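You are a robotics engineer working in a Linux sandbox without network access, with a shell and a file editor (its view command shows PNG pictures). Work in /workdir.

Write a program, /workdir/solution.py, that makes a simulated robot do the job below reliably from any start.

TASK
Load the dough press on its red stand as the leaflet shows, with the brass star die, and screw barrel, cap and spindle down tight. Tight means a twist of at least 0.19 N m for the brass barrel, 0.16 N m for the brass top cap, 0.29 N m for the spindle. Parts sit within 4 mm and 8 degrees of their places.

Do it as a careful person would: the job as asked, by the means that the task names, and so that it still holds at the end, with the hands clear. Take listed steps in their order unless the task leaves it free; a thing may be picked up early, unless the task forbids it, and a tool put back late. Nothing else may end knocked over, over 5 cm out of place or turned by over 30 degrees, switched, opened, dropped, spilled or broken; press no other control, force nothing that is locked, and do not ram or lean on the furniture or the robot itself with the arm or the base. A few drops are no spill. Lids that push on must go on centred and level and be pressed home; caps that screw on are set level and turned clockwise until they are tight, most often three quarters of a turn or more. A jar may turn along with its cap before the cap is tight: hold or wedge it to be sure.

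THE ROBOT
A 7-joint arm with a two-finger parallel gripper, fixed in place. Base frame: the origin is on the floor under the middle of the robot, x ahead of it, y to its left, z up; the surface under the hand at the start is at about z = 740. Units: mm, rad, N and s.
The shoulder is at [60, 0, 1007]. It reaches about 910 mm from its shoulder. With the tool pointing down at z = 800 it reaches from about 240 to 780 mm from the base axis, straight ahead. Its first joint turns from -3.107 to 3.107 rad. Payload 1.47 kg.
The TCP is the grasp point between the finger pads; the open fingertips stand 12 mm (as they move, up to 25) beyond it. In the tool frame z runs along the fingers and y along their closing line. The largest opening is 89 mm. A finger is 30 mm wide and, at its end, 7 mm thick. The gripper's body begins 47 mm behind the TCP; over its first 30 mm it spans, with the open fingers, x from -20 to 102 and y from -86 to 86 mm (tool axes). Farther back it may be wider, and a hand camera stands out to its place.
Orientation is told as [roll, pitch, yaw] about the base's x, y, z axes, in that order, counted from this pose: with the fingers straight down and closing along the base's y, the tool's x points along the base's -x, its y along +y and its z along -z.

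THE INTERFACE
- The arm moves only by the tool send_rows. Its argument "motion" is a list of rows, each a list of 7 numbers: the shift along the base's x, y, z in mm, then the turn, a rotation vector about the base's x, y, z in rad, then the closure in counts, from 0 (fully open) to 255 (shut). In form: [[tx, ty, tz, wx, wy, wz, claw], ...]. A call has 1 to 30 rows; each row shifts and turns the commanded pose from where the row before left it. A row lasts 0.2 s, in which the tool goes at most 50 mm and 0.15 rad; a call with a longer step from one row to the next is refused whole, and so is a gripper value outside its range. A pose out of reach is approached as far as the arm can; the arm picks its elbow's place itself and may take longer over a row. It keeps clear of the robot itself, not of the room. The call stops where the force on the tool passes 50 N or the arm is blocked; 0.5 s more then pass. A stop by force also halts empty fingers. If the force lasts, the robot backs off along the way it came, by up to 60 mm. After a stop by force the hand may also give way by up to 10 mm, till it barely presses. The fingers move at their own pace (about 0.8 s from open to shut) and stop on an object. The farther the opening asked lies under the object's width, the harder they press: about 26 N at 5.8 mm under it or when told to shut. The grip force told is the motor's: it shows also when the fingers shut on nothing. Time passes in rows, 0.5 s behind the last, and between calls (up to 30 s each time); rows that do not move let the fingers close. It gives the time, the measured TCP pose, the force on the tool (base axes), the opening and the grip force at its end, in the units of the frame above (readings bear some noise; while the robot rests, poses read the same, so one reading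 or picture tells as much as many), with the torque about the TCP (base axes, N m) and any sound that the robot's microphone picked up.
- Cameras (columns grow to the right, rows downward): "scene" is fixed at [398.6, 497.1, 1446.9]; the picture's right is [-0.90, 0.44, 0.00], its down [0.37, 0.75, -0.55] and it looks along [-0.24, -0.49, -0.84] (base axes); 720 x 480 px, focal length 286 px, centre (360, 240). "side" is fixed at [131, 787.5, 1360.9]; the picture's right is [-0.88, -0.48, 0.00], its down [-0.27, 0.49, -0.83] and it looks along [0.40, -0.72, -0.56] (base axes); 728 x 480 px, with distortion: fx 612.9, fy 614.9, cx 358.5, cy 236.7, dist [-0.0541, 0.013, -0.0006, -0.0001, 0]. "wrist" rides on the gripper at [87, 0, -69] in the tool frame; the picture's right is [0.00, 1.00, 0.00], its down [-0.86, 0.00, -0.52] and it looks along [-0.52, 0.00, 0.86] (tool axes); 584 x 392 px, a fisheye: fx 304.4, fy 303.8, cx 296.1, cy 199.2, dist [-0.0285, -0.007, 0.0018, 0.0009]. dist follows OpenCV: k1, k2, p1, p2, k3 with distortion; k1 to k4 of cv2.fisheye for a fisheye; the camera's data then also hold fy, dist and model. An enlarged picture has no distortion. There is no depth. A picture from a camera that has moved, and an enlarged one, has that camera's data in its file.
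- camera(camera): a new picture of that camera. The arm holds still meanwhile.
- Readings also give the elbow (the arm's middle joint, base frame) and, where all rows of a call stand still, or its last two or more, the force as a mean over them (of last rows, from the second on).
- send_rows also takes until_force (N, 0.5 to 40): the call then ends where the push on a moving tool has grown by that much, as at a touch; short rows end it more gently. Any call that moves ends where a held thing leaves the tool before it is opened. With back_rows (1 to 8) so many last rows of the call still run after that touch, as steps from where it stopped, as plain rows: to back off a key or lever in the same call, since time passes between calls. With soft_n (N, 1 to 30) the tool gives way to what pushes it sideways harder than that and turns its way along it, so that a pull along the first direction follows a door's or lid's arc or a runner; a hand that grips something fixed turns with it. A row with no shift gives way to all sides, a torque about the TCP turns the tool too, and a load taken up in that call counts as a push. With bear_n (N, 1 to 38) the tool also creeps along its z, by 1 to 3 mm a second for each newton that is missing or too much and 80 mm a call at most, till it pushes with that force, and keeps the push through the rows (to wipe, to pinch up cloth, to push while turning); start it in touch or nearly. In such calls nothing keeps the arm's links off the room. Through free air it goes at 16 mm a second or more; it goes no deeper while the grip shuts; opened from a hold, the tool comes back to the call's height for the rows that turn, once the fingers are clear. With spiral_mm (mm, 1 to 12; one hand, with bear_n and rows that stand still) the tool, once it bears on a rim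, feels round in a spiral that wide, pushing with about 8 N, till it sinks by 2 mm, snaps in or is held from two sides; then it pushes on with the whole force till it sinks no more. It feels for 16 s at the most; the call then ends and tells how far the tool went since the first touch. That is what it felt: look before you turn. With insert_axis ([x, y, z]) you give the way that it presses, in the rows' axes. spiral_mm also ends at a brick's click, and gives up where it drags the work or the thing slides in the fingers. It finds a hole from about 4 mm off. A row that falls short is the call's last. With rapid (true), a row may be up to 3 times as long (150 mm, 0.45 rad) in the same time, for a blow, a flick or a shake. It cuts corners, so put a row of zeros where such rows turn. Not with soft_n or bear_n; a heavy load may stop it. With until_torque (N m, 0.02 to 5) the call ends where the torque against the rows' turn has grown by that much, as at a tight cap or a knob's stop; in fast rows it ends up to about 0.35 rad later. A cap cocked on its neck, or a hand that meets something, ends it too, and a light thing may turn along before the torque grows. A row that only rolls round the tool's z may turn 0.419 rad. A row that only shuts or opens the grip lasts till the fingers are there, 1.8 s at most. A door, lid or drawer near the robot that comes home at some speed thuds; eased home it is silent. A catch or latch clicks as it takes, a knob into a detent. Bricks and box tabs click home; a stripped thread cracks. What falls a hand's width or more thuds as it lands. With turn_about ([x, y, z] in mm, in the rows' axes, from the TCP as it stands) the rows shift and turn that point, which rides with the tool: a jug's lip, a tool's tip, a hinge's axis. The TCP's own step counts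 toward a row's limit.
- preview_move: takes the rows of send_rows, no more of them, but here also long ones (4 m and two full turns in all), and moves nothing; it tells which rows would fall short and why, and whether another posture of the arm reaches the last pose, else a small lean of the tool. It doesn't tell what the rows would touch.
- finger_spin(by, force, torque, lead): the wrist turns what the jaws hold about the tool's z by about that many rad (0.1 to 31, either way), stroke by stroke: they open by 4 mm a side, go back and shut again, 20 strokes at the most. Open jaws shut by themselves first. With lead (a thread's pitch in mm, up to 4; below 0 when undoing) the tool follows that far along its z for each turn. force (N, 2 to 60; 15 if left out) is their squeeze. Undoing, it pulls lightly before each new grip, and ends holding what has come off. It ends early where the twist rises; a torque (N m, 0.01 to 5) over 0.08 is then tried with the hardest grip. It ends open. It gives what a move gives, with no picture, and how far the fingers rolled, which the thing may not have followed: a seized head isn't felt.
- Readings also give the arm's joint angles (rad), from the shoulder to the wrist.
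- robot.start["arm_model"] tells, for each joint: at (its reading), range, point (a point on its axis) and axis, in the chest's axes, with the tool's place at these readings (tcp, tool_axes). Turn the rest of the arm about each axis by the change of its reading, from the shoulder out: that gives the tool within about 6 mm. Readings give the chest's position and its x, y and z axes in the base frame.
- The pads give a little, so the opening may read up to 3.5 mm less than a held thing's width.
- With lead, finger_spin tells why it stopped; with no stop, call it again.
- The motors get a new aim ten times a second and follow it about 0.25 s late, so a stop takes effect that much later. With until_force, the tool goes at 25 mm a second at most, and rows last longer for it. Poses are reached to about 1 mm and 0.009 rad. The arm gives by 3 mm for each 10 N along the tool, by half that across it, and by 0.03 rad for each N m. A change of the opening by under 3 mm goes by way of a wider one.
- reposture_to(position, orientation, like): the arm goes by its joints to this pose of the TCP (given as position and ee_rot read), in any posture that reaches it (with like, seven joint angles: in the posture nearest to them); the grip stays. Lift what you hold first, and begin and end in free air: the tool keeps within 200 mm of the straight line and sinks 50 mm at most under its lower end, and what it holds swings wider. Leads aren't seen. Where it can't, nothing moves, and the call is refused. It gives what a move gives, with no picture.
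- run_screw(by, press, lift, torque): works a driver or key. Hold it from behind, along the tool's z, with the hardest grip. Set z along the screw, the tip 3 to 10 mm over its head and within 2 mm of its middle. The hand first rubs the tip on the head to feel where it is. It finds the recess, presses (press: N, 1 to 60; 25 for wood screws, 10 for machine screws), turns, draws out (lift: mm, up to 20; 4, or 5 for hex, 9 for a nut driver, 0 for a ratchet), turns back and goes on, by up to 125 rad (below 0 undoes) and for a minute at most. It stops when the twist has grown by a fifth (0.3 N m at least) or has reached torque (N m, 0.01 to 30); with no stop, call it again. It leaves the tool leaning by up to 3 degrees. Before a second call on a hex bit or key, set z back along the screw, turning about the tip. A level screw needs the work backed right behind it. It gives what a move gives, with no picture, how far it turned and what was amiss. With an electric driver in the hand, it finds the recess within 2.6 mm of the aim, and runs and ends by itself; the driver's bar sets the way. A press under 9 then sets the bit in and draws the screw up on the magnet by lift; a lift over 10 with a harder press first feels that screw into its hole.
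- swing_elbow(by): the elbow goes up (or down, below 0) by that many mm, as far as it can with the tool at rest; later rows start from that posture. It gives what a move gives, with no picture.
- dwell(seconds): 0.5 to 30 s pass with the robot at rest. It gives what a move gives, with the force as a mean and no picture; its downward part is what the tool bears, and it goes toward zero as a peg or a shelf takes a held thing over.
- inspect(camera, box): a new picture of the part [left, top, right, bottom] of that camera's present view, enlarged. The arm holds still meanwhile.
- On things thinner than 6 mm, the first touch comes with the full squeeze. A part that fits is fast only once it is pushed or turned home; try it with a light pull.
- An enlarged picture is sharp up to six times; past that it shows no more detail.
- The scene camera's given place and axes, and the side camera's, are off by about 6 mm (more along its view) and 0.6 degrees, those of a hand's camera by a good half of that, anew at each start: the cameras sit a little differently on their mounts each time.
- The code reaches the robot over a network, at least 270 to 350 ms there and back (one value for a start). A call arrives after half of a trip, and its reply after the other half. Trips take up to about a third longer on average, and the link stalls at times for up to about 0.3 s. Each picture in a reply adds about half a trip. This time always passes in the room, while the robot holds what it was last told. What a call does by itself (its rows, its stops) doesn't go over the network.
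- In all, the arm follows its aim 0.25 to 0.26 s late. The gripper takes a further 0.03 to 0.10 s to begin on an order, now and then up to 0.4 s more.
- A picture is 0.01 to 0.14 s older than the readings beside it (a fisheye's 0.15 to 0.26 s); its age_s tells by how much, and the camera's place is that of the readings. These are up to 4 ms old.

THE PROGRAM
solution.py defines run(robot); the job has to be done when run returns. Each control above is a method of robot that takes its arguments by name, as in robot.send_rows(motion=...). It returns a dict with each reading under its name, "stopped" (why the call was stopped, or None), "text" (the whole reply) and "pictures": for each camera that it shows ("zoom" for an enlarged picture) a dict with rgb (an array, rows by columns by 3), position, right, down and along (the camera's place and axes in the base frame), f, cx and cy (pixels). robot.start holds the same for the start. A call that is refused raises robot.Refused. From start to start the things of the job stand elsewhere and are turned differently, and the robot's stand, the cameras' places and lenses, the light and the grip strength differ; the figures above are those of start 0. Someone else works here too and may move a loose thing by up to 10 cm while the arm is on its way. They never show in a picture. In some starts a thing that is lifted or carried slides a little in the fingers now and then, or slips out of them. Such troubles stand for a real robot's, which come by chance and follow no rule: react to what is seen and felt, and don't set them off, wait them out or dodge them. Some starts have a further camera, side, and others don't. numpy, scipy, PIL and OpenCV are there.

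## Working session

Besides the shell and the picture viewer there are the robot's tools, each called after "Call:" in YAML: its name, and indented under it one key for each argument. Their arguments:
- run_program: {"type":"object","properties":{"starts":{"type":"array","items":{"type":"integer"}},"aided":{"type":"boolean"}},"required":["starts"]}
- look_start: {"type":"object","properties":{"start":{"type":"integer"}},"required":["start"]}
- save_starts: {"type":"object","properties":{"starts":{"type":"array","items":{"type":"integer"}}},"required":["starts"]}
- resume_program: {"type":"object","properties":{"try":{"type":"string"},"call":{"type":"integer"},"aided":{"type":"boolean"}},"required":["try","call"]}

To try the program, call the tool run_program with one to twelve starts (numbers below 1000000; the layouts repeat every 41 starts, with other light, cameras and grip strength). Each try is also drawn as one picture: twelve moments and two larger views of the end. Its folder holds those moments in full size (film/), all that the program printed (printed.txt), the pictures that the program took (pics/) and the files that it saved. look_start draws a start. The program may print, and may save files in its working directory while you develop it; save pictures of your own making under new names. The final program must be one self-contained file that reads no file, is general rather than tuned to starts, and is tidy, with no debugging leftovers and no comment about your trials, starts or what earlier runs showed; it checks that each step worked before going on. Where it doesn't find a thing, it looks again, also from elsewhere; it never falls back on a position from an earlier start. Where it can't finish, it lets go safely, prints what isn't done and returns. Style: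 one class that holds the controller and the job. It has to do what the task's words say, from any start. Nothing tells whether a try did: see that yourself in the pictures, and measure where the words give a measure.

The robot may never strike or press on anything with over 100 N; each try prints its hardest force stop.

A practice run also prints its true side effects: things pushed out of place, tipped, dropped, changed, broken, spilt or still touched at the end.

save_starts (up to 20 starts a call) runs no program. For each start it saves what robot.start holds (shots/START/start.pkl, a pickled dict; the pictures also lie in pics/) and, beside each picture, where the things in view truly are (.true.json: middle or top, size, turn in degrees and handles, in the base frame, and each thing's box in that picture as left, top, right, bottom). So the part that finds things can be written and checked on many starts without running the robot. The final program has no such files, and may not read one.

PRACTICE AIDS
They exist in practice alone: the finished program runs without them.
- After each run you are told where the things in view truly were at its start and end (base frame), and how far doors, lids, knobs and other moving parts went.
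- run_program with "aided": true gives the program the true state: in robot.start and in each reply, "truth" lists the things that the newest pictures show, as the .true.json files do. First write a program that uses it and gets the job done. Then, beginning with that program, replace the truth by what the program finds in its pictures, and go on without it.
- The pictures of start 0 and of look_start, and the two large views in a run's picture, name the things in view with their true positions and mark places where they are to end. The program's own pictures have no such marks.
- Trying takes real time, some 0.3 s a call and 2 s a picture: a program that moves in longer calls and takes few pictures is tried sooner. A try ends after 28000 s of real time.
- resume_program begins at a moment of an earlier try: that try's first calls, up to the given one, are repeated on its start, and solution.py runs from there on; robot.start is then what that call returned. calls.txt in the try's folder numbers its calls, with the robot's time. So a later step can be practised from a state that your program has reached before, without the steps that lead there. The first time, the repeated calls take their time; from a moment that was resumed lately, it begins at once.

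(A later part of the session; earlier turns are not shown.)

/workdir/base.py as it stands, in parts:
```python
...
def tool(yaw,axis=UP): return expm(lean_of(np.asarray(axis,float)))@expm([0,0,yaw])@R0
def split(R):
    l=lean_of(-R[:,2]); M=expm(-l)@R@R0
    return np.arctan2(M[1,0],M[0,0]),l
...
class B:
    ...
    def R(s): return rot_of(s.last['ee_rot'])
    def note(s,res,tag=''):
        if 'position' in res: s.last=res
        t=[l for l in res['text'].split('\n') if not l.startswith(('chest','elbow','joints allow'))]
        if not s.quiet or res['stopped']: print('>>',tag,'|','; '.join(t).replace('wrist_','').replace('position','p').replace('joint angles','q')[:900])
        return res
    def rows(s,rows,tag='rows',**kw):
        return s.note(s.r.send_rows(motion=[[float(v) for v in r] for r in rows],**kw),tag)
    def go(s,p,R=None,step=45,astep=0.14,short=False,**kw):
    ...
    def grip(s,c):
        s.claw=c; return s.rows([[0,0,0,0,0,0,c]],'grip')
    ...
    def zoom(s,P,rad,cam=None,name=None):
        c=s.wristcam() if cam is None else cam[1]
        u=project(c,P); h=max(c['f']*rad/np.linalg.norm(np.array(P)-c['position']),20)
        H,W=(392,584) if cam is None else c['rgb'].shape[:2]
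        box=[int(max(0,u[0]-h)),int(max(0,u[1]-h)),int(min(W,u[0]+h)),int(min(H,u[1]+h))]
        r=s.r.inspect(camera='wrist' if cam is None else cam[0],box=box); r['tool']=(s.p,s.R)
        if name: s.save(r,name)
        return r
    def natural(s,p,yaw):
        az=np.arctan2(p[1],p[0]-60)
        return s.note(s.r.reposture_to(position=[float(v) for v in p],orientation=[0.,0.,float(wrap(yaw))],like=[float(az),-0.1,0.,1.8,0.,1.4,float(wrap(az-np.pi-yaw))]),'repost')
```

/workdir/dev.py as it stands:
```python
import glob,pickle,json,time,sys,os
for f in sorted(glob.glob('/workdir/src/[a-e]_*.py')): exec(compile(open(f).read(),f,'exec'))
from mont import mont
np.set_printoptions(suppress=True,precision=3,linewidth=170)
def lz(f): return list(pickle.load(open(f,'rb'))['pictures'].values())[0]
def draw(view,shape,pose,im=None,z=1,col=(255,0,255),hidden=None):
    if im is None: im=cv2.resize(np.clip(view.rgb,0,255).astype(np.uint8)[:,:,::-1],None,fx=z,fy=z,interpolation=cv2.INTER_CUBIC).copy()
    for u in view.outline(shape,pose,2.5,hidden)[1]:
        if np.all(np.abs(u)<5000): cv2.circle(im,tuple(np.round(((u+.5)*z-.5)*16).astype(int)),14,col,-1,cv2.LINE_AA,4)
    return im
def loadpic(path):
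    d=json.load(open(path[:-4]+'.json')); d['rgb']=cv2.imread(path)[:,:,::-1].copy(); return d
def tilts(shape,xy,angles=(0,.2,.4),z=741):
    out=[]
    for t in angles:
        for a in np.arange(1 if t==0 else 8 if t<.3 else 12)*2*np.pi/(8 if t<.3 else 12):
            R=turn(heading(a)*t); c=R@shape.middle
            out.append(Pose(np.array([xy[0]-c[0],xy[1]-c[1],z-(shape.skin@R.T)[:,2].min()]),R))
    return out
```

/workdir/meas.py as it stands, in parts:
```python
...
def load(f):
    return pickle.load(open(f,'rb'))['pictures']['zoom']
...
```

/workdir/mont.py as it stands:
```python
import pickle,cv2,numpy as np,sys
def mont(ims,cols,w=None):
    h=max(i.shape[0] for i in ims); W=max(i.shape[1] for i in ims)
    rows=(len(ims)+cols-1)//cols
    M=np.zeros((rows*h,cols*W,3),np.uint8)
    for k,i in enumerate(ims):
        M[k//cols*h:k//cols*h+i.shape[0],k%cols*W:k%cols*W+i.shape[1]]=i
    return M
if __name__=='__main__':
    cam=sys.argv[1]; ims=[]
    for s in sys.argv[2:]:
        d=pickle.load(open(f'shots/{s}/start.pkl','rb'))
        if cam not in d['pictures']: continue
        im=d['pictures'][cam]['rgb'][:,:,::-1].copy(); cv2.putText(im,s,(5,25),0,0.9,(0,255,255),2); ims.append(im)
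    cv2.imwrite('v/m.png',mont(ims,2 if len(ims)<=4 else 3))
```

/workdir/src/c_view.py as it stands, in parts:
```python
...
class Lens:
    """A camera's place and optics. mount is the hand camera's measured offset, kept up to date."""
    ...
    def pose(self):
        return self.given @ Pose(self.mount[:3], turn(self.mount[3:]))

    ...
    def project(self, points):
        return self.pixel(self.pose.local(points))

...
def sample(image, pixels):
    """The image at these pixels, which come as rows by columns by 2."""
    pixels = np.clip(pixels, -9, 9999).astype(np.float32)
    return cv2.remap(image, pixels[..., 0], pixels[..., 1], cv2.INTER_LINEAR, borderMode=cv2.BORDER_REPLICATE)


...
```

```bash
cd /workdir; grep dwell runs/006_start1/printed.txt | cut -c1-190; cat > t.py <<'E'
from dev import *
ims=[]
for k in range(4):
    d=pickle.load(open(f'runs/006_start1/g{k}.pkl','rb')); v=Lens(d['pictures']['zoom']); p,R=d['tool']
    g=np.arange(-140,140,.5); h=np.arange(-240,40,.5); X,Z=np.meshgrid(g,h)
    e=R[:,1] if k in(0,3) else R[:,0]
    uv=v.project(p+X[...,None]*e+Z[...,None]*R[:,2])
    im=sample(d['pictures']['zoom']['rgb'],uv)[:,:,::-1].copy()
    im=(255*(im/255.)**.6).astype(np.uint8)
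    for a in range(0,560,40):
        im[a,::4]=(0,0,255); im[::4,a]=(0,0,255); cv2.putText(im,str(a//2-240),(0,a),0,.4,(255,0,0)); cv2.putText(im,str(a//2-140),(a,555),0,.4,(255,0,0))
    ims.append(im)
ims+=[lz(f'runs/006_start1/w{k}.pkl')['rgb'][:,12:572,::-1] for k in (0,3)]
cv2.imwrite('v/m1.png',mont(ims,3))
E
python3 t.py
```

```text
>> dwell | t: 39.9; p: [400.7, -150.9, 752.5]; ee_rot: [0.002, -0.002, -1.576]; force: [-1.2, 0.6, -0.3]; mean force: [0.15, 0.4, 0.15]; torque: [-0.02, 0.02, 0.04]; opening: 88.5; grip_forc
>> dwell | t: 48.0; p: [400.6, -151.1, 757.2]; ee_rot: [0.0, 0.0, -1.567]; force: [-0.5, -0.3, 0.7]; mean force: [-0.15, -0.04, 0.31]; torque: [-0.01, 0.01, 0.02]; opening: 74.8; grip_force:
>> dwell | t: 55.6; p: [400.8, -150.1, 760.9]; ee_rot: [0.0, 0.0, -1.565]; force: [-0.2, -0.5, -0.2]; mean force: [-0.16, 0.57, 0.28]; torque: [0.01, -0.01, 0.0]; opening: 60.7; grip_force: 
>> dwell | t: 62.9; p: [400.0, -150.5, 763.6]; ee_rot: [0.0, 0.0, -1.574]; force: [0.5, 0.3, 0.2]; mean force: [-0.5, 0.02, 0.12]; torque: [0.03, 0.0, -0.02]; opening: 46.9; grip_force: 0.2;
>> dwell | t: 69.9; p: [400.5, -150.9, 764.9]; ee_rot: [0.0, 0.0, -1.566]; force: [-1.2, -0.1, 0.0]; mean force: [0.07, -0.14, -0.04]; torque: [0.0, 0.02, 0.02]; opening: 32.8; grip_force: 0
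>> dwell | t: 76.7; p: [400.1, -150.3, 765.3]; ee_rot: [0.0, 0.0, -1.567]; force: [-0.2, 0.7, 0.1]; mean force: [0.27, 0.04, 0.13]; torque: [0.0, -0.04, 0.01]; opening: 18.8; grip_force: 0.0
>> dwell | t: 83.8; p: [400.3, -149.7, 764.7]; ee_rot: [0.0, 0.0, -1.567]; force: [-0.4, 0.1, 0.1]; mean force: [0.14, -0.08, -0.03]; torque: [0.0, -0.02, 0.0]; opening: 5.5; grip_force: 0.0
>> dwell | t: 90.7; p: [400.8, -150.0, 764.5]; ee_rot: [0.0, 0.0, -1.567]; force: [-0.1, -0.1, -0.1]; mean force: [0.02, -0.07, 0.1]; torque: [-0.05, 0.01, -0.03]; opening: 0.0; grip_force: 
```

View /workdir/v/m1.png

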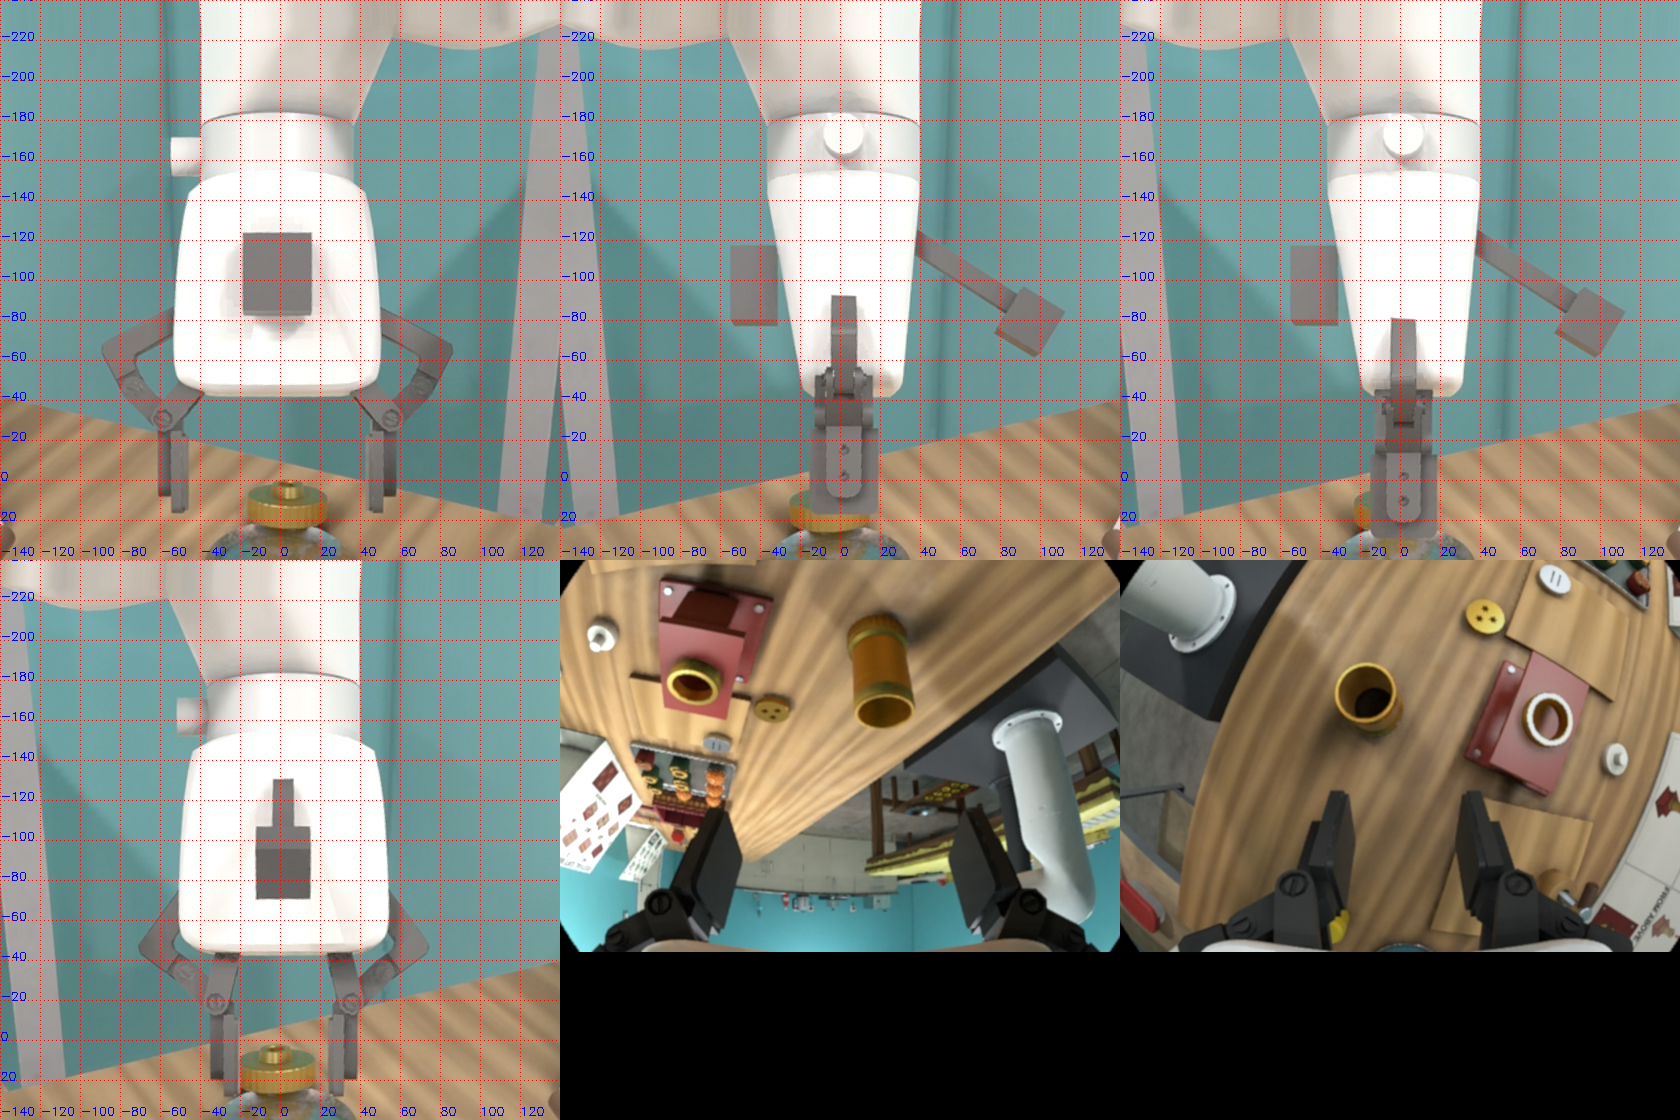

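```bash
cd /workdir; cat >> base.py <<'E'
def tip(w): return 12.4+np.sqrt(55**2-(w/2-9)**2)-42.04
def cnt(w): return int(np.clip(round((88.7-w)/88.7*255),0,255))
def fine(b,p,R):
    b.go(p,R); b.rows([[0]*6+[b.claw]]*2,'still')
E
cat base.py > solution.py; cat >> solution.py <<'E'
def run(robot):
    b=B(robot); side=('side',robot.start['pictures']['side'])
    N=np.array([519.9,20.6,814])
    R=tool(-2.4)
    b.natural([480,15,1020],-2.4)
    b.grip(cnt(62))
    b.go([430.2,121.1,830],R); fine(b,[430.2,121.1,768],R); b.grip(255)
    fine(b,[430.2,121.1,860],R)
    b.zoom(b.p+b.R@[0,0,20],40,name='die_h'); b.zoom(b.p+b.R@[0,0,10],50,cam=side)
    b.go([*N[:2],860],R); fine(b,[*N[:2],848],R)
    b.rows([[0,0,-1,0,0,0,255]]*20,until_force=5); b.zoom(N,50,cam=side)
    b.grip(cnt(58)); fine(b,[*N[:2],900],R); b.zoom(N,45,name='die_on')
    b.grip(cnt(75))
    b.go([364.1,-33.6,900],R); fine(b,[364.1,-33.6,816],R); b.grip(255)
    fine(b,[364.1,-33.6,930],R)
    b.zoom(b.p+b.R@[0,0,20],70,name='barrel_h')
    b.go([*N[:2],930],R); fine(b,[*N[:2],904],R); b.zoom(N,60,cam=side)
    b.rows([[0,0,-1.5,0,0,0,255]]*25,until_force=5); b.zoom(N,60,cam=side)
    b.note(robot.finger_spin(by=12,force=20,torque=0.35,lead=3),'spin'); b.zoom(N,60,cam=side)
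E
```

```text
(no output)
```

Call:
run_program:
  starts: [1]
  aided: true

```text
start 1: the program ran to its end; ended at 52 s after 35 calls; force stops 0; side effects: none; picture: runs/007_start1/film.png
truly, at the start (base frame, mm): brass star die middle [430.0, 121.0, 746.0], turned -96.0 degrees; dough roll middle [416.0, -276.0, 764.0], turned 174.0 degrees; white piston middle [660.0, 43.0, 753.0], turned 157.0 degrees; brass barrel middle [364.0, -34.0, 787.0], turned 75.0 degrees; brass top cap middle [549.0, -380.0, 760.0], turned 103.0 degrees; spindle middle [638.0, -134.0, 796.0], turned -79.0 degrees; die board middle [545.0, 185.0, 745.0], turned -90.0 degrees; spindle board middle [594.0, -142.0, 765.0], turned -79.0 degrees; steel ribbon die middle [495.0, 227.0, 755.0], turned -90.0 degrees; orange laddu middle [490.0, 340.0, 763.0], turned -176.0 degrees; press leaflet middle [842.0, -80.0, 873.0], turned -95.0 degrees; cup of fried rings middle [563.0, 340.0, 760.0], turned -35.0 degrees; steel saucer middle [529.0, -318.0, 746.0], turned 91.0 degrees; cup of fried coils middle [636.0, 340.0, 760.0], turned 106.0 degrees
truly, at the end (base frame, mm): brass star die middle [521.0, 20.0, 816.0], turned -92.0 degrees; dough roll middle [416.0, -276.0, 764.0], turned 174.0 degrees; white piston middle [660.0, 43.0, 753.0], turned 157.0 degrees; brass barrel middle [443.0, -95.0, 768.0], turned 52.0 degrees; brass top cap middle [549.0, -380.0, 760.0], turned 103.0 degrees; spindle middle [638.0, -134.0, 796.0], turned -79.0 degrees; die board middle [545.0, 185.0, 745.0], turned -90.0 degrees; spindle board middle [594.0, -142.0, 765.0], turned -79.0 degrees; steel ribbon die middle [495.0, 227.0, 755.0], turned -90.0 degrees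; press leaflet middle [842.0, -80.0, 873.0], turned -95.0 degrees; orange laddu middle [490.0, 340.0, 763.0], turned -176.0 degrees; cup of fried rings middle [563.0, 340.0, 760.0], turned -35.0 degrees; cup of fried coils middle [636.0, 340.0, 760.0], turned 106.0 degrees; steel saucer middle [529.0, -318.0, 746.0], turned 91.0 degrees; orange laddu middle [490.0, 413.0, 763.0], turned 137.0 degrees; cup of fried rings middle [563.0, 413.0, 760.0], turned -82.0 degrees
t: 30.1; p: [364.8, -33.5, 816.4]; ee_rot: [-0.004, -0.003, -2.397]; force: [0.6, 1.1, -0.8]; torque: [-0.03, 0.01, 0.04]; opening: 74.8; grip_force: 0.1; q: [-0.04, -0.26, -0.075, 2.805, -0.035, 0.6, -0.829]
>> still | t: 31.4; p: [364.3, -33.5, 816.0]; ee_rot: [-0.002, -0.002, -2.397]; force: [0.0, 0.0, -0.6]; mean force: [0.02, -0.07, 0.03]; torque: [0.02, -0.03, 0.0]; opening: 74.8; grip_force: 0.1; q: [-0.04, -0.262, -0.075, 2.81, -0.035, 0.597, -0.829]
>> grip | t: 33.3; p: [364.4, -33.4, 816.0]; ee_rot: [-0.002, -0.002, -2.397]; force: [-0.9, 0.3, 1.0]; mean force: [-0.1, -0.04, -0.03]; torque: [-0.1, -0.05, -0.06]; opening: 48.8; grip_force: 28.0; q: [-0.04, -0.262, -0.075, 2.81, -0.035, 0.595, -0.829]
>> go | t: 35.2; p: [363.7, -34.2, 930.3]; ee_rot: [0.005, 0.005, -2.402]; force: [0.1, 0.7, -0.2]; torque: [0.02, 0.0, -0.03]; opening: 0.0; grip_force: 22.0; q: [-0.042, -0.543, -0.066, 2.649, -0.04, 1.028, -0.817]
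>> still | t: 36.3; p: [363.6, -34.2, 930.1]; ee_rot: [0.005, 0.003, -2.402]; force: [0.3, -0.8, 0.2]; mean force: [0.29, -0.45, 0.12]; torque: [-0.02, -0.01, 0.02]; opening: 0.0; grip_force: 22.2; q: [-0.042, -0.543, -0.066, 2.649, -0.04, 1.028, -0.817]; stopped in row 1: the held thing left the tool; the commanded pose is now the measured one
>> go | t: 39.2; p: [521.6, 21.1, 930.6]; ee_rot: [0.002, 0.0, -2.402]; force: [0.2, 0.4, -0.4]; torque: [-0.04, 0.01, -0.02]; opening: 0.0; grip_force: 22.7; q: [0.031, 0.014, 0.014, 2.135, -0.002, 0.991, -0.693]
>> go | t: 40.2; p: [519.1, 19.0, 905.3]; ee_rot: [0.002, 0.0, -2.402]; force: [-0.2, -0.7, -0.7]; torque: [-0.02, 0.04, 0.0]; opening: 0.0; grip_force: 22.4; q: [0.03, 0.038, 0.012, 2.182, -0.002, 0.92, -0.696]
>> still | t: 42.2; p: [518.9, 20.6, 905.3]; ee_rot: [0.002, 0.0, -2.402]; force: [0.3, 0.0, -0.4]; mean force: [-0.11, 0.11, -0.02]; torque: [0.03, -0.02, 0.02]; opening: 0.0; grip_force: 22.4; q: [0.031, 0.038, 0.014, 2.183, -0.002, 0.92, -0.693]
>> rows | t: 48.6; p: [518.1, 20.4, 866.2]; ee_rot: [0.002, 0.0, -2.402]; force: [0.4, 0.2, -0.5]; torque: [0.0, -0.02, 0.01]; opening: 0.0; grip_force: 23.1; q: [0.031, 0.098, 0.014, 2.236, -0.003, 0.808, -0.691]
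>> spin | t: 51.5; p: [518.1, 20.4, 866.5]; ee_rot: [0.002, 0.0, -2.402]; force: [-0.6, 0.2, 1.3]; mean force: [-0.14, 0.0, 0.02]; torque: [-0.01, 0.03, -0.02]; opening: 0.0; grip_force: 22.9; q: [0.031, 0.098, 0.014, 2.236, -0.003, 0.808, -0.691]; fingers rolled: 0.0; strokes: 0; stopped: the jaws are shut, and hold nothing
```

```bash
cd /workdir; cat > sh.sh <<'E'
#!/bin/bash
# compact print of a run
sed -e 's/; q: \[[^]]*\]//' -e 's/ee_rot/r/' -e 's/; the commanded pose[^;]*//' -e 's/opening/o/' -e 's/grip_force/g/' -e 's/mean force/mf/' -e 's/>> //' "$@"
E
chmod +x sh.sh; ./sh.sh runs/007_start1/printed.txt | head -16; cat > zm.py <<'E'
import cv2,glob,sys
from mont import mont
r=sys.argv[1]; f=[x for x in sorted(glob.glob(f'runs/{r}*/pics/*.png')) if '/000_' not in x]
a=int(sys.argv[2]) if len(sys.argv)>2 else 0; b=int(sys.argv[3]) if len(sys.argv)>3 else 999
f=f[a:b]; ims=[]
for x in f:
    i=cv2.imread(x); s=400/max(i.shape[:2]); i=cv2.resize(i,None,fx=s,fy=s,interpolation=cv2.INTER_AREA); cv2.putText(i,x.split('/')[-1][:3],(3,15),0,.5,(0,255,255),1); ims.append(i)
cv2.imwrite('v/m1.png',mont(ims,min(5,len(ims)))); print(len(f))
E
python3 zm.py 007
```

```text
repost | t: 3.0; p: [480.6, 14.6, 1020.0]; r: [-0.002, 0.003, -2.402]; force: [-0.1, -0.3, 0.4]; torque: [-0.03, -0.01, 0.02]; o: 88.6; g: 0.1
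grip | t: 4.5; p: [480.5, 14.6, 1020.1]; r: [-0.002, 0.003, -2.4]; force: [0.1, -0.1, 0.1]; mf: [0.29, -0.13, -0.22]; torque: [0.0, 0.0, 0.01]; o: 62.0; g: 0.1
go | t: 6.3; p: [428.0, 122.6, 831.8]; r: [0.005, -0.003, -2.401]; force: [0.6, 0.2, -0.3]; torque: [0.02, 0.0, 0.0]; o: 62.0; g: 0.1
go | t: 7.6; p: [429.6, 119.9, 767.2]; r: [-0.003, -0.002, -2.402]; force: [-0.3, 0.1, 0.2]; torque: [0.02, 0.04, 0.04]; o: 62.0; g: 0.0
still | t: 8.8; p: [429.4, 119.9, 767.4]; r: [-0.002, 0.0, -2.4]; force: [0.0, -0.6, 0.4]; mf: [0.29, 0.22, -0.14]; torque: [0.03, 0.0, -0.01]; o: 62.0; g: 0.0
grip | t: 10.8; p: [429.3, 119.9, 767.4]; r: [-0.003, 0.0, -2.4]; force: [0.1, -2.0, 0.1]; mf: [0.16, -0.13, 0.13]; torque: [-0.02, 0.03, -0.01]; o: 46.8; g: 27.5
go | t: 12.3; p: [431.4, 119.3, 858.7]; r: [-0.003, -0.002, -2.4]; force: [0.2, 0.4, -1.2]; torque: [0.02, -0.02, 0.0]; o: 46.8; g: 27.8
still | t: 13.5; p: [431.9, 119.4, 858.8]; r: [-0.003, -0.002, -2.4]; force: [-0.4, -0.6, -2.3]; mf: [-0.1, 0.13, -1.7]; torque: [-0.02, 0.0, 0.0]; o: 46.8; g: 27.9
go | t: 16.1; p: [519.2, 24.2, 859.1]; r: [0.002, 0.0, -2.398]; force: [0.3, -0.6, -1.7]; torque: [-0.02, -0.02, 0.01]; o: 46.3; g: 27.0
go | t: 17.2; p: [519.3, 20.2, 849.6]; r: [0.004, 0.002, -2.398]; force: [0.5, 0.1, -1.2]; torque: [0.0, 0.0, 0.0]; o: 46.3; g: 27.1
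still | t: 18.4; p: [519.3, 20.2, 849.1]; r: [0.004, 0.002, -2.398]; force: [-0.1, 0.3, -1.3]; mf: [-0.46, 0.17, -1.51]; torque: [-0.01, -0.02, -0.01]; o: 46.3; g: 27.4
rows | t: 20.9; p: [520.4, 19.5, 844.6]; r: [0.004, 0.002, -2.398]; force: [0.3, -0.1, 0.3]; torque: [0.02, -0.02, 0.01]; o: 46.3; g: 26.9; stopped in row 8: the force on the tool changed by as much as was asked
grip | t: 22.7; p: [521.3, 18.8, 844.4]; r: [0.004, 0.002, -2.398]; force: [0.0, -0.9, -0.2]; mf: [-0.24, 0.36, -0.07]; torque: [-0.04, 0.0, 0.01]; o: 58.1; g: 0.1
go | t: 23.9; p: [518.6, 21.1, 899.3]; r: [-0.002, 0.001, -2.407]; force: [-0.4, 0.5, 0.1]; torque: [0.02, -0.03, -0.03]; o: 58.1; g: 0.1
still | t: 25.2; p: [519.0, 20.8, 899.2]; r: [-0.002, 0.001, -2.407]; force: [0.2, -0.7, 0.2]; mf: [-0.06, -0.06, -0.05]; torque: [-0.01, 0.03, -0.01]; o: 58.1; g: 0.0
grip | t: 27.0; p: [519.0, 20.8, 899.2]; r: [-0.002, 0.001, -2.407]; force: [0.1, -0.2, -0.9]; mf: [0.1, 0.08, -0.07]; torque: [0.0, -0.01, 0.03]; o: 74.8; g: 0.2
8
```

View /workdir/v/m1.png

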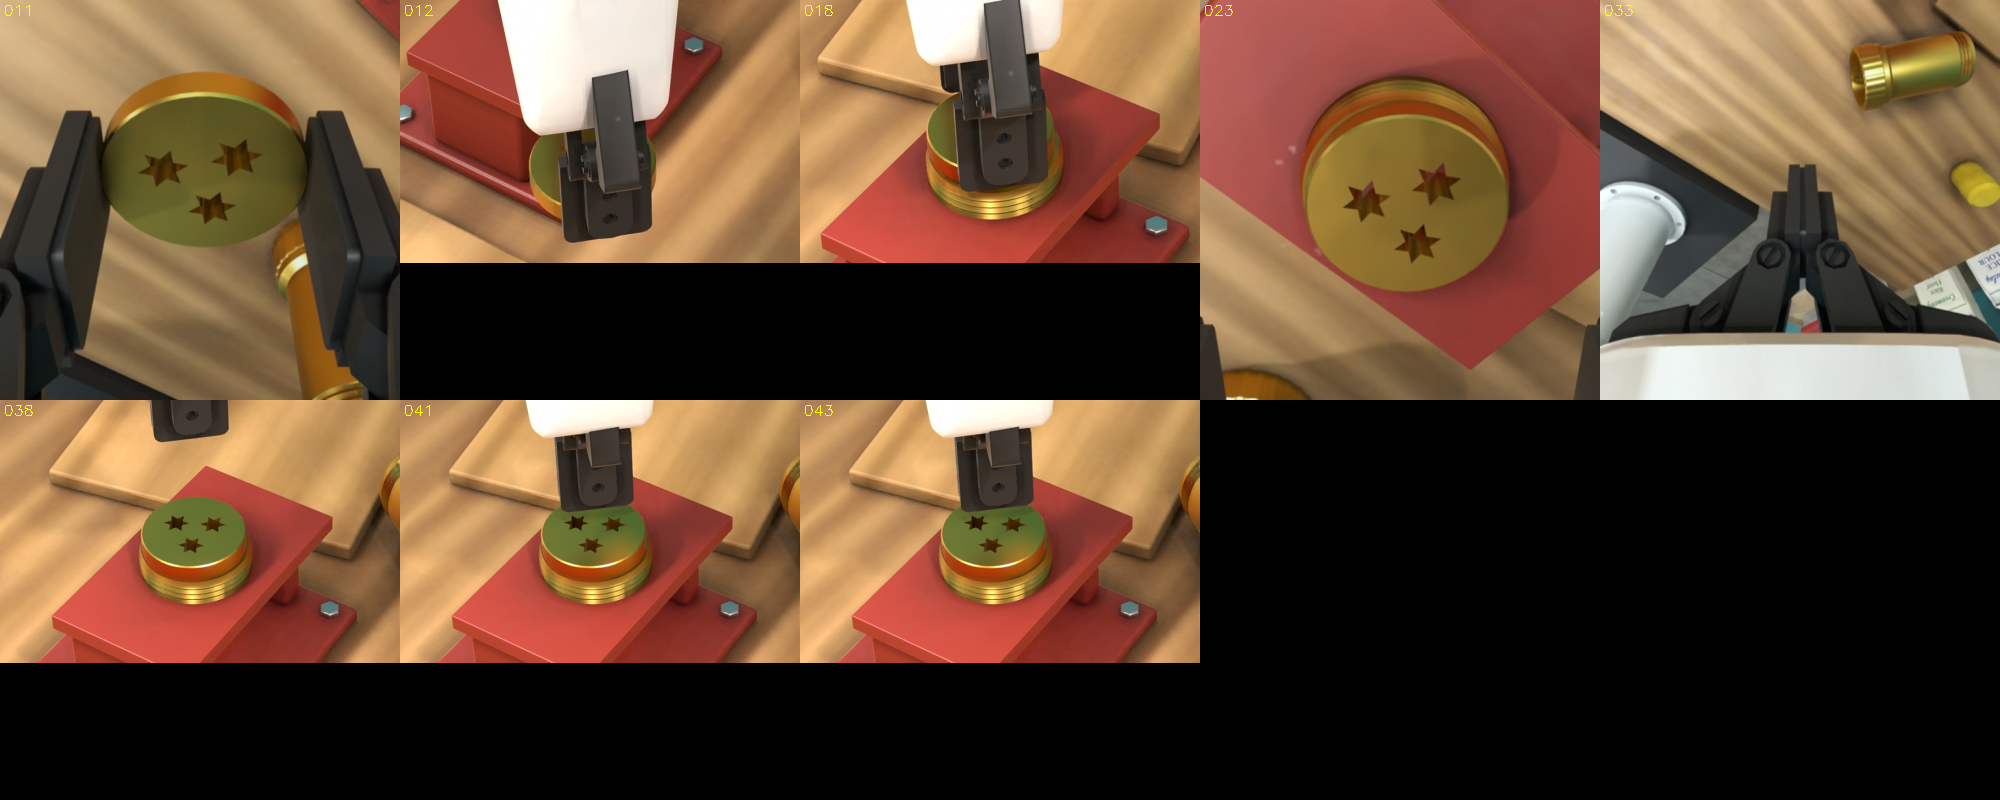

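View /workdir/runs/007_start1/film.png

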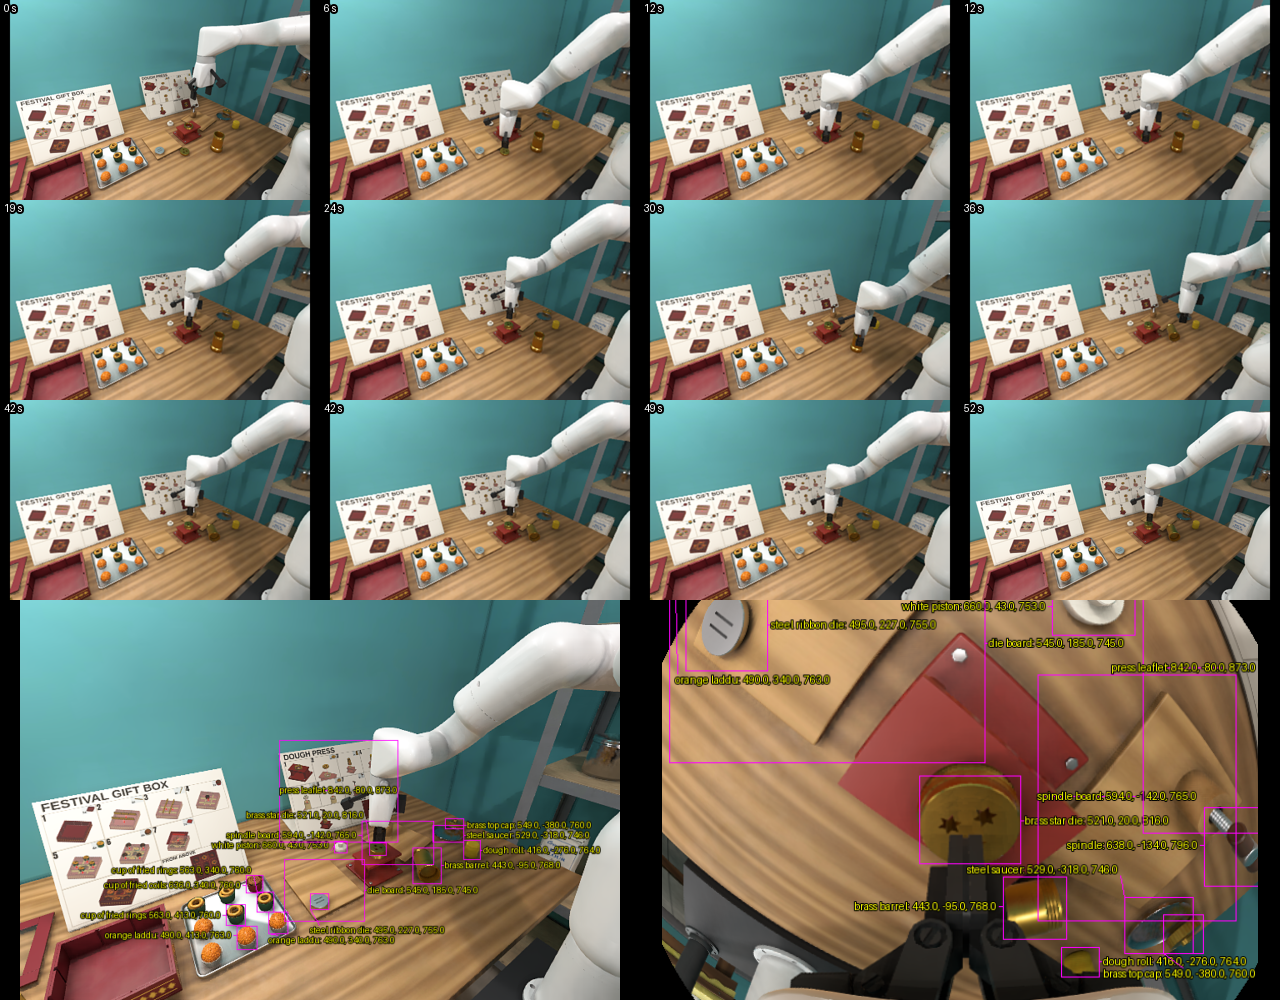

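```bash
cd /workdir; cat base.py > solution.py; cat >> solution.py <<'E'
def run(robot):
    b=B(robot); b.quiet=True
    b.natural([520,15,950],-2.4)
    cmd=np.array([520,15,950.]); 
    def mv(d,n=1,z=0,tag='',**kw):
        nonlocal cmd
        d=np.array(d,float); r=b.rows([[*(d/n),0,0,0,0]]*n+[[0]*7]*z,**kw); cmd=cmd+d
        print(tag,d.round(1),n,z,'err',(b.p-cmd).round(1),b.last['ee_rot'],b.last['t'])
    mv([0,0,0]); mv([0,0,0],1,4)
    mv([-90,100,0],4); mv([0,0,0]); mv([0,0,0],1,4)
    mv([90,-100,0],4,2); mv([0,0,0]); mv([0,0,0],1,4)
    mv([0,0,-60],3,2); mv([0,0,0]);
    for k in range(6): mv([0.5,0,0],1,1)
    for k in range(6): mv([-0.5,0,0],1,1)
    for k in range(6): mv([0,0.5,0],1,1)
    for k in range(4): mv([0,0,-3],2,0)
    for k in range(3): mv([0,0,-5],3,0,until_force=5)
    for k in range(3):
        mv([20,30,10],2,1); mv([-20,-30,-10],2,1); goal=cmd.copy()
        for j in range(4): mv(goal-b.p,1,1,'  fix'); print('      miss',(b.p-goal).round(1))
E
```

```text
(no output)
```

Call:
run_program:
  starts: [3]
  aided: true

```text
start 3: the program ran to its end; ended at 75 s after 54 calls; force stops 0; side effects: none; picture: runs/008_start3/film.png
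truly, at the start (base frame, mm): brass star die middle [451.0, 17.0, 746.0], turned -151.0 degrees; dough roll middle [476.0, -180.0, 764.0], turned 84.0 degrees; white piston middle [782.0, 110.0, 753.0], turned 7.0 degrees; brass barrel middle [457.0, 117.0, 787.0], turned -69.0 degrees; brass top cap middle [759.0, -174.0, 752.0], turned -27.0 degrees; spindle middle [690.0, -55.0, 796.0], turned -90.0 degrees
truly, at the end (base frame, mm): brass star die middle [451.0, 17.0, 746.0], turned -151.0 degrees; dough roll middle [476.0, -180.0, 764.0], turned 84.0 degrees; white piston middle [782.0, 110.0, 753.0], turned 7.0 degrees; brass barrel middle [457.0, 117.0, 787.0], turned -69.0 degrees; brass top cap middle [759.0, -174.0, 752.0], turned -27.0 degrees; spindle middle [690.0, -55.0, 796.0], turned -90.0 degrees; spindle board middle [645.0, -55.0, 765.0], turned -90.0 degrees; steel saucer middle [615.0, -225.0, 746.0], turned 90.0 degrees; die board middle [645.0, 285.0, 745.0], turned -90.0 degrees; steel ribbon die middle [595.0, 327.0, 755.0], turned -90.0 degrees; press leaflet middle [939.0, 23.0, 873.0], turned -84.0 degrees; orange laddu middle [590.0, 440.0, 763.0], turned -176.0 degrees
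.  0.5 0. ] 1 1 err [-0.5  0.   0.2] [-0.003, 0.002, -2.4] 34.6
 [0.  0.5 0. ] 1 1 err [-0.5 -0.5  0.3] [-0.003, 0.002, -2.4] 36.0
 [0.  0.5 0. ] 1 1 err [-0.6 -0.1  0.1] [-0.003, 0.002, -2.4] 37.2
 [0.  0.5 0. ] 1 1 err [-0.1  0.7  0.2] [-0.003, 0.002, -2.4] 38.5
 [0.  0.5 0. ] 1 1 err [0.  0.1 0.2] [-0.003, 0.002, -2.4] 39.8
 [0.  0.5 0. ] 1 1 err [ 0.  -0.4  0.2] [-0.003, 0.002, -2.4] 41.1
 [ 0.  0. -3.] 2 0 err [ 0.1 -0.3 -0.3] [-0.003, 0.002, -2.4] 42.4
 [ 0.  0. -3.] 2 0 err [ 0.  -0.2 -0.3] [-0.003, 0.002, -2.4] 43.6
 [ 0.  0. -3.] 2 0 err [ 0.2 -0.2  0.4] [-0.003, 0.002, -2.4] 44.9
 [ 0.  0. -3.] 2 0 err [ 0.4 -1.4  1.3] [-0.003, 0.002, -2.4] 46.2
 [ 0.  0. -5.] 3 0 err [ 0.3 -1.3  0.3] [-0.003, 0.002, -2.4] 47.7
 [ 0.  0. -5.] 3 0 err [ 1.4  0.2 -0.5] [-0.003, 0.002, -2.4] 49.1
 [ 0.  0. -5.] 3 0 err [-0.7 -0.4  0.5] [-0.003, 0.002, -2.4] 50.6
 [20. 30. 10.] 2 1 err [-1.6  1.  -0.4] [-0.003, 0.002, -2.4] 52.0
 [-20. -30. -10.] 2 1 err [-1.4  0.5  0.4] [-0.003, 0.003, -2.4] 53.5
  fix [ 1.4 -0.5 -0.4] 1 1 err [-0.5  0.6 -0.1] [-0.003, 0.002, -2.4] 54.8
      miss [ 0.9  0.1 -0.5]
  fix [-0.9 -0.1  0.5] 1 1 err [-0.7  0.4  0.7] [-0.003, 0.002, -2.4] 56.0
      miss [-0.2 -0.2  0.8]
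  fix [ 0.2  0.2 -0.8] 1 1 err [0.1 0.3 1.2] [-0.002, 0.003, -2.4] 57.2
      miss [ 0.8 -0.1  0.5]
  fix [-0.8  0.1 -0.5] 1 1 err [-0.3  0.   0.2] [-0.003, 0.002, -2.4] 58.6
      miss [-0.4 -0.3 -1. ]
 [20. 30. 10.] 2 1 err [0.5 0.9 0.8] [-0.003, 0.002, -2.4] 60.0
 [-20. -30. -10.] 2 1 err [-1.  -1.1  0.5] [-0.003, 0.003, -2.4] 61.5
  fix [ 1.   1.1 -0.5] 1 1 err [ 0.5 -0.3  0.2] [-0.003, 0.002, -2.4] 62.7
      miss [ 1.5  0.8 -0.3]
  fix [-1.5 -0.8  0.3] 1 1 err [ 0.1 -0.3  0.4] [-0.003, 0.003, -2.4] 64.1
      miss [-0.4 -0.   0.2]
  fix [ 0.4  0.  -0.2] 1 1 err [-0.3 -0.2  0.5] [-0.003, 0.002, -2.4] 65.3
      miss [-0.4  0.1  0.1]
  fix [ 0.4 -0.1 -0.1] 1 1 err [0.1 0.2 0.4] [-0.003, 0.002, -2.4] 66.6
      miss [ 0.4  0.4 -0.1]
 [20. 30. 10.] 2 1 err [ 0.9  0.4 -0.8] [-0.003, 0.002, -2.4] 68.0
 [-20. -30. -10.] 2 1 err [ 0.2 -0.5 -1.4] [-0.003, 0.003, -2.4] 69.5
  fix [-0.2  0.5  1.4] 1 1 err [ 0.1  0.4 -1.4] [-0.003, 0.002, -2.4] 70.8
      miss [-0.1  0.9 -0. ]
  fix [ 0.1 -0.9  0. ] 1 1 err [-0.7 -0.1 -1.4] [-0.003, 0.002, -2.4] 72.0
      miss [-0.8 -0.5 -0. ]
  fix [0.8 0.5 0. ] 1 1 err [-0.7 -0.1 -0.5] [-0.003, 0.002, -2.4] 73.2
      miss [-0.  -0.   0.9]
  fix [ 0.   0.  -0.9] 1 1 err [-0.9  0.7 -0.4] [-0.003, 0.002, -2.4] 74.5
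      miss [-0.2  0.8  0.1]
```

```bash
cd /workdir; head -24 runs/008_start3/printed.txt | cut -c1-80
```

```text
 [0. 0. 0.] 1 0 err [-0.2 -0.1 -0.1] [-0.003, 0.002, -2.4] 3.8
 [0. 0. 0.] 1 4 err [-0.1 -0.1 -0.2] [-0.003, 0.002, -2.4] 5.7
 [-90. 100.   0.] 4 0 err [-1.8  0.5  1. ] [-0.002, 0.002, -2.4] 7.5
 [0. 0. 0.] 1 0 err [-1.6  0.5  1. ] [-0.003, 0.002, -2.4] 8.5
 [0. 0. 0.] 1 4 err [-1.7  0.5  1. ] [-0.003, 0.002, -2.4] 10.3
 [  90. -100.    0.] 4 2 err [-0.2  0.   0.2] [-0.003, 0.002, -2.4] 12.4
 [0. 0. 0.] 1 0 err [-0.4  0.3  0.2] [-0.003, 0.002, -2.4] 13.5
 [0. 0. 0.] 1 4 err [-0.4  0.3  0.2] [-0.003, 0.002, -2.4] 15.3
 [  0.   0. -60.] 3 2 err [-0.9 -0.8 -0.2] [-0.003, 0.002, -2.4] 17.2
 [0. 0. 0.] 1 0 err [-0.9 -0.8  0. ] [-0.003, 0.002, -2.4] 18.2
 [0.5 0.  0. ] 1 1 err [-0.5 -0.6 -0.2] [-0.003, 0.002, -2.4] 19.5
 [0.5 0.  0. ] 1 1 err [-0.1 -0.1  0.1] [-0.003, 0.002, -2.4] 20.8
 [0.5 0.  0. ] 1 1 err [0.1 0.2 0.3] [-0.003, 0.002, -2.4] 22.1
 [0.5 0.  0. ] 1 1 err [-0.2  0.   1. ] [-0.003, 0.002, -2.4] 23.4
 [0.5 0.  0. ] 1 1 err [-0.7  0.   0.9] [-0.003, 0.002, -2.4] 24.6
 [0.5 0.  0. ] 1 1 err [-0.3  0.6  1.2] [-0.003, 0.002, -2.4] 25.9
 [-0.5  0.   0. ] 1 1 err [0.2 0.5 1.2] [-0.003, 0.002, -2.4] 27.2
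 [-0.5  0.   0. ] 1 1 err [-0.1  0.1 -0.1] [-0.003, 0.002, -2.4] 28.4
 [-0.5  0.   0. ] 1 1 err [-0.6 -0.2  0.2] [-0.003, 0.002, -2.4] 29.6
 [-0.5  0.   0. ] 1 1 err [-0.2 -0.1  1.4] [-0.003, 0.002, -2.4] 30.8
 [-0.5  0.   0. ] 1 1 err [-0.7  0.5  1.3] [-0.003, 0.002, -2.4] 32.0
 [-0.5  0.   0. ] 1 1 err [-0.2  0.4  1.2] [-0.003, 0.002, -2.4] 33.4
 [0.  0.5 0. ] 1 1 err [-0.5  0.   0.2] [-0.003, 0.002, -2.4] 34.6
 [0.  0.5 0. ] 1 1 err [-0.5 -0.5  0.3] [-0.003, 0.002, -2.4] 36.0
```

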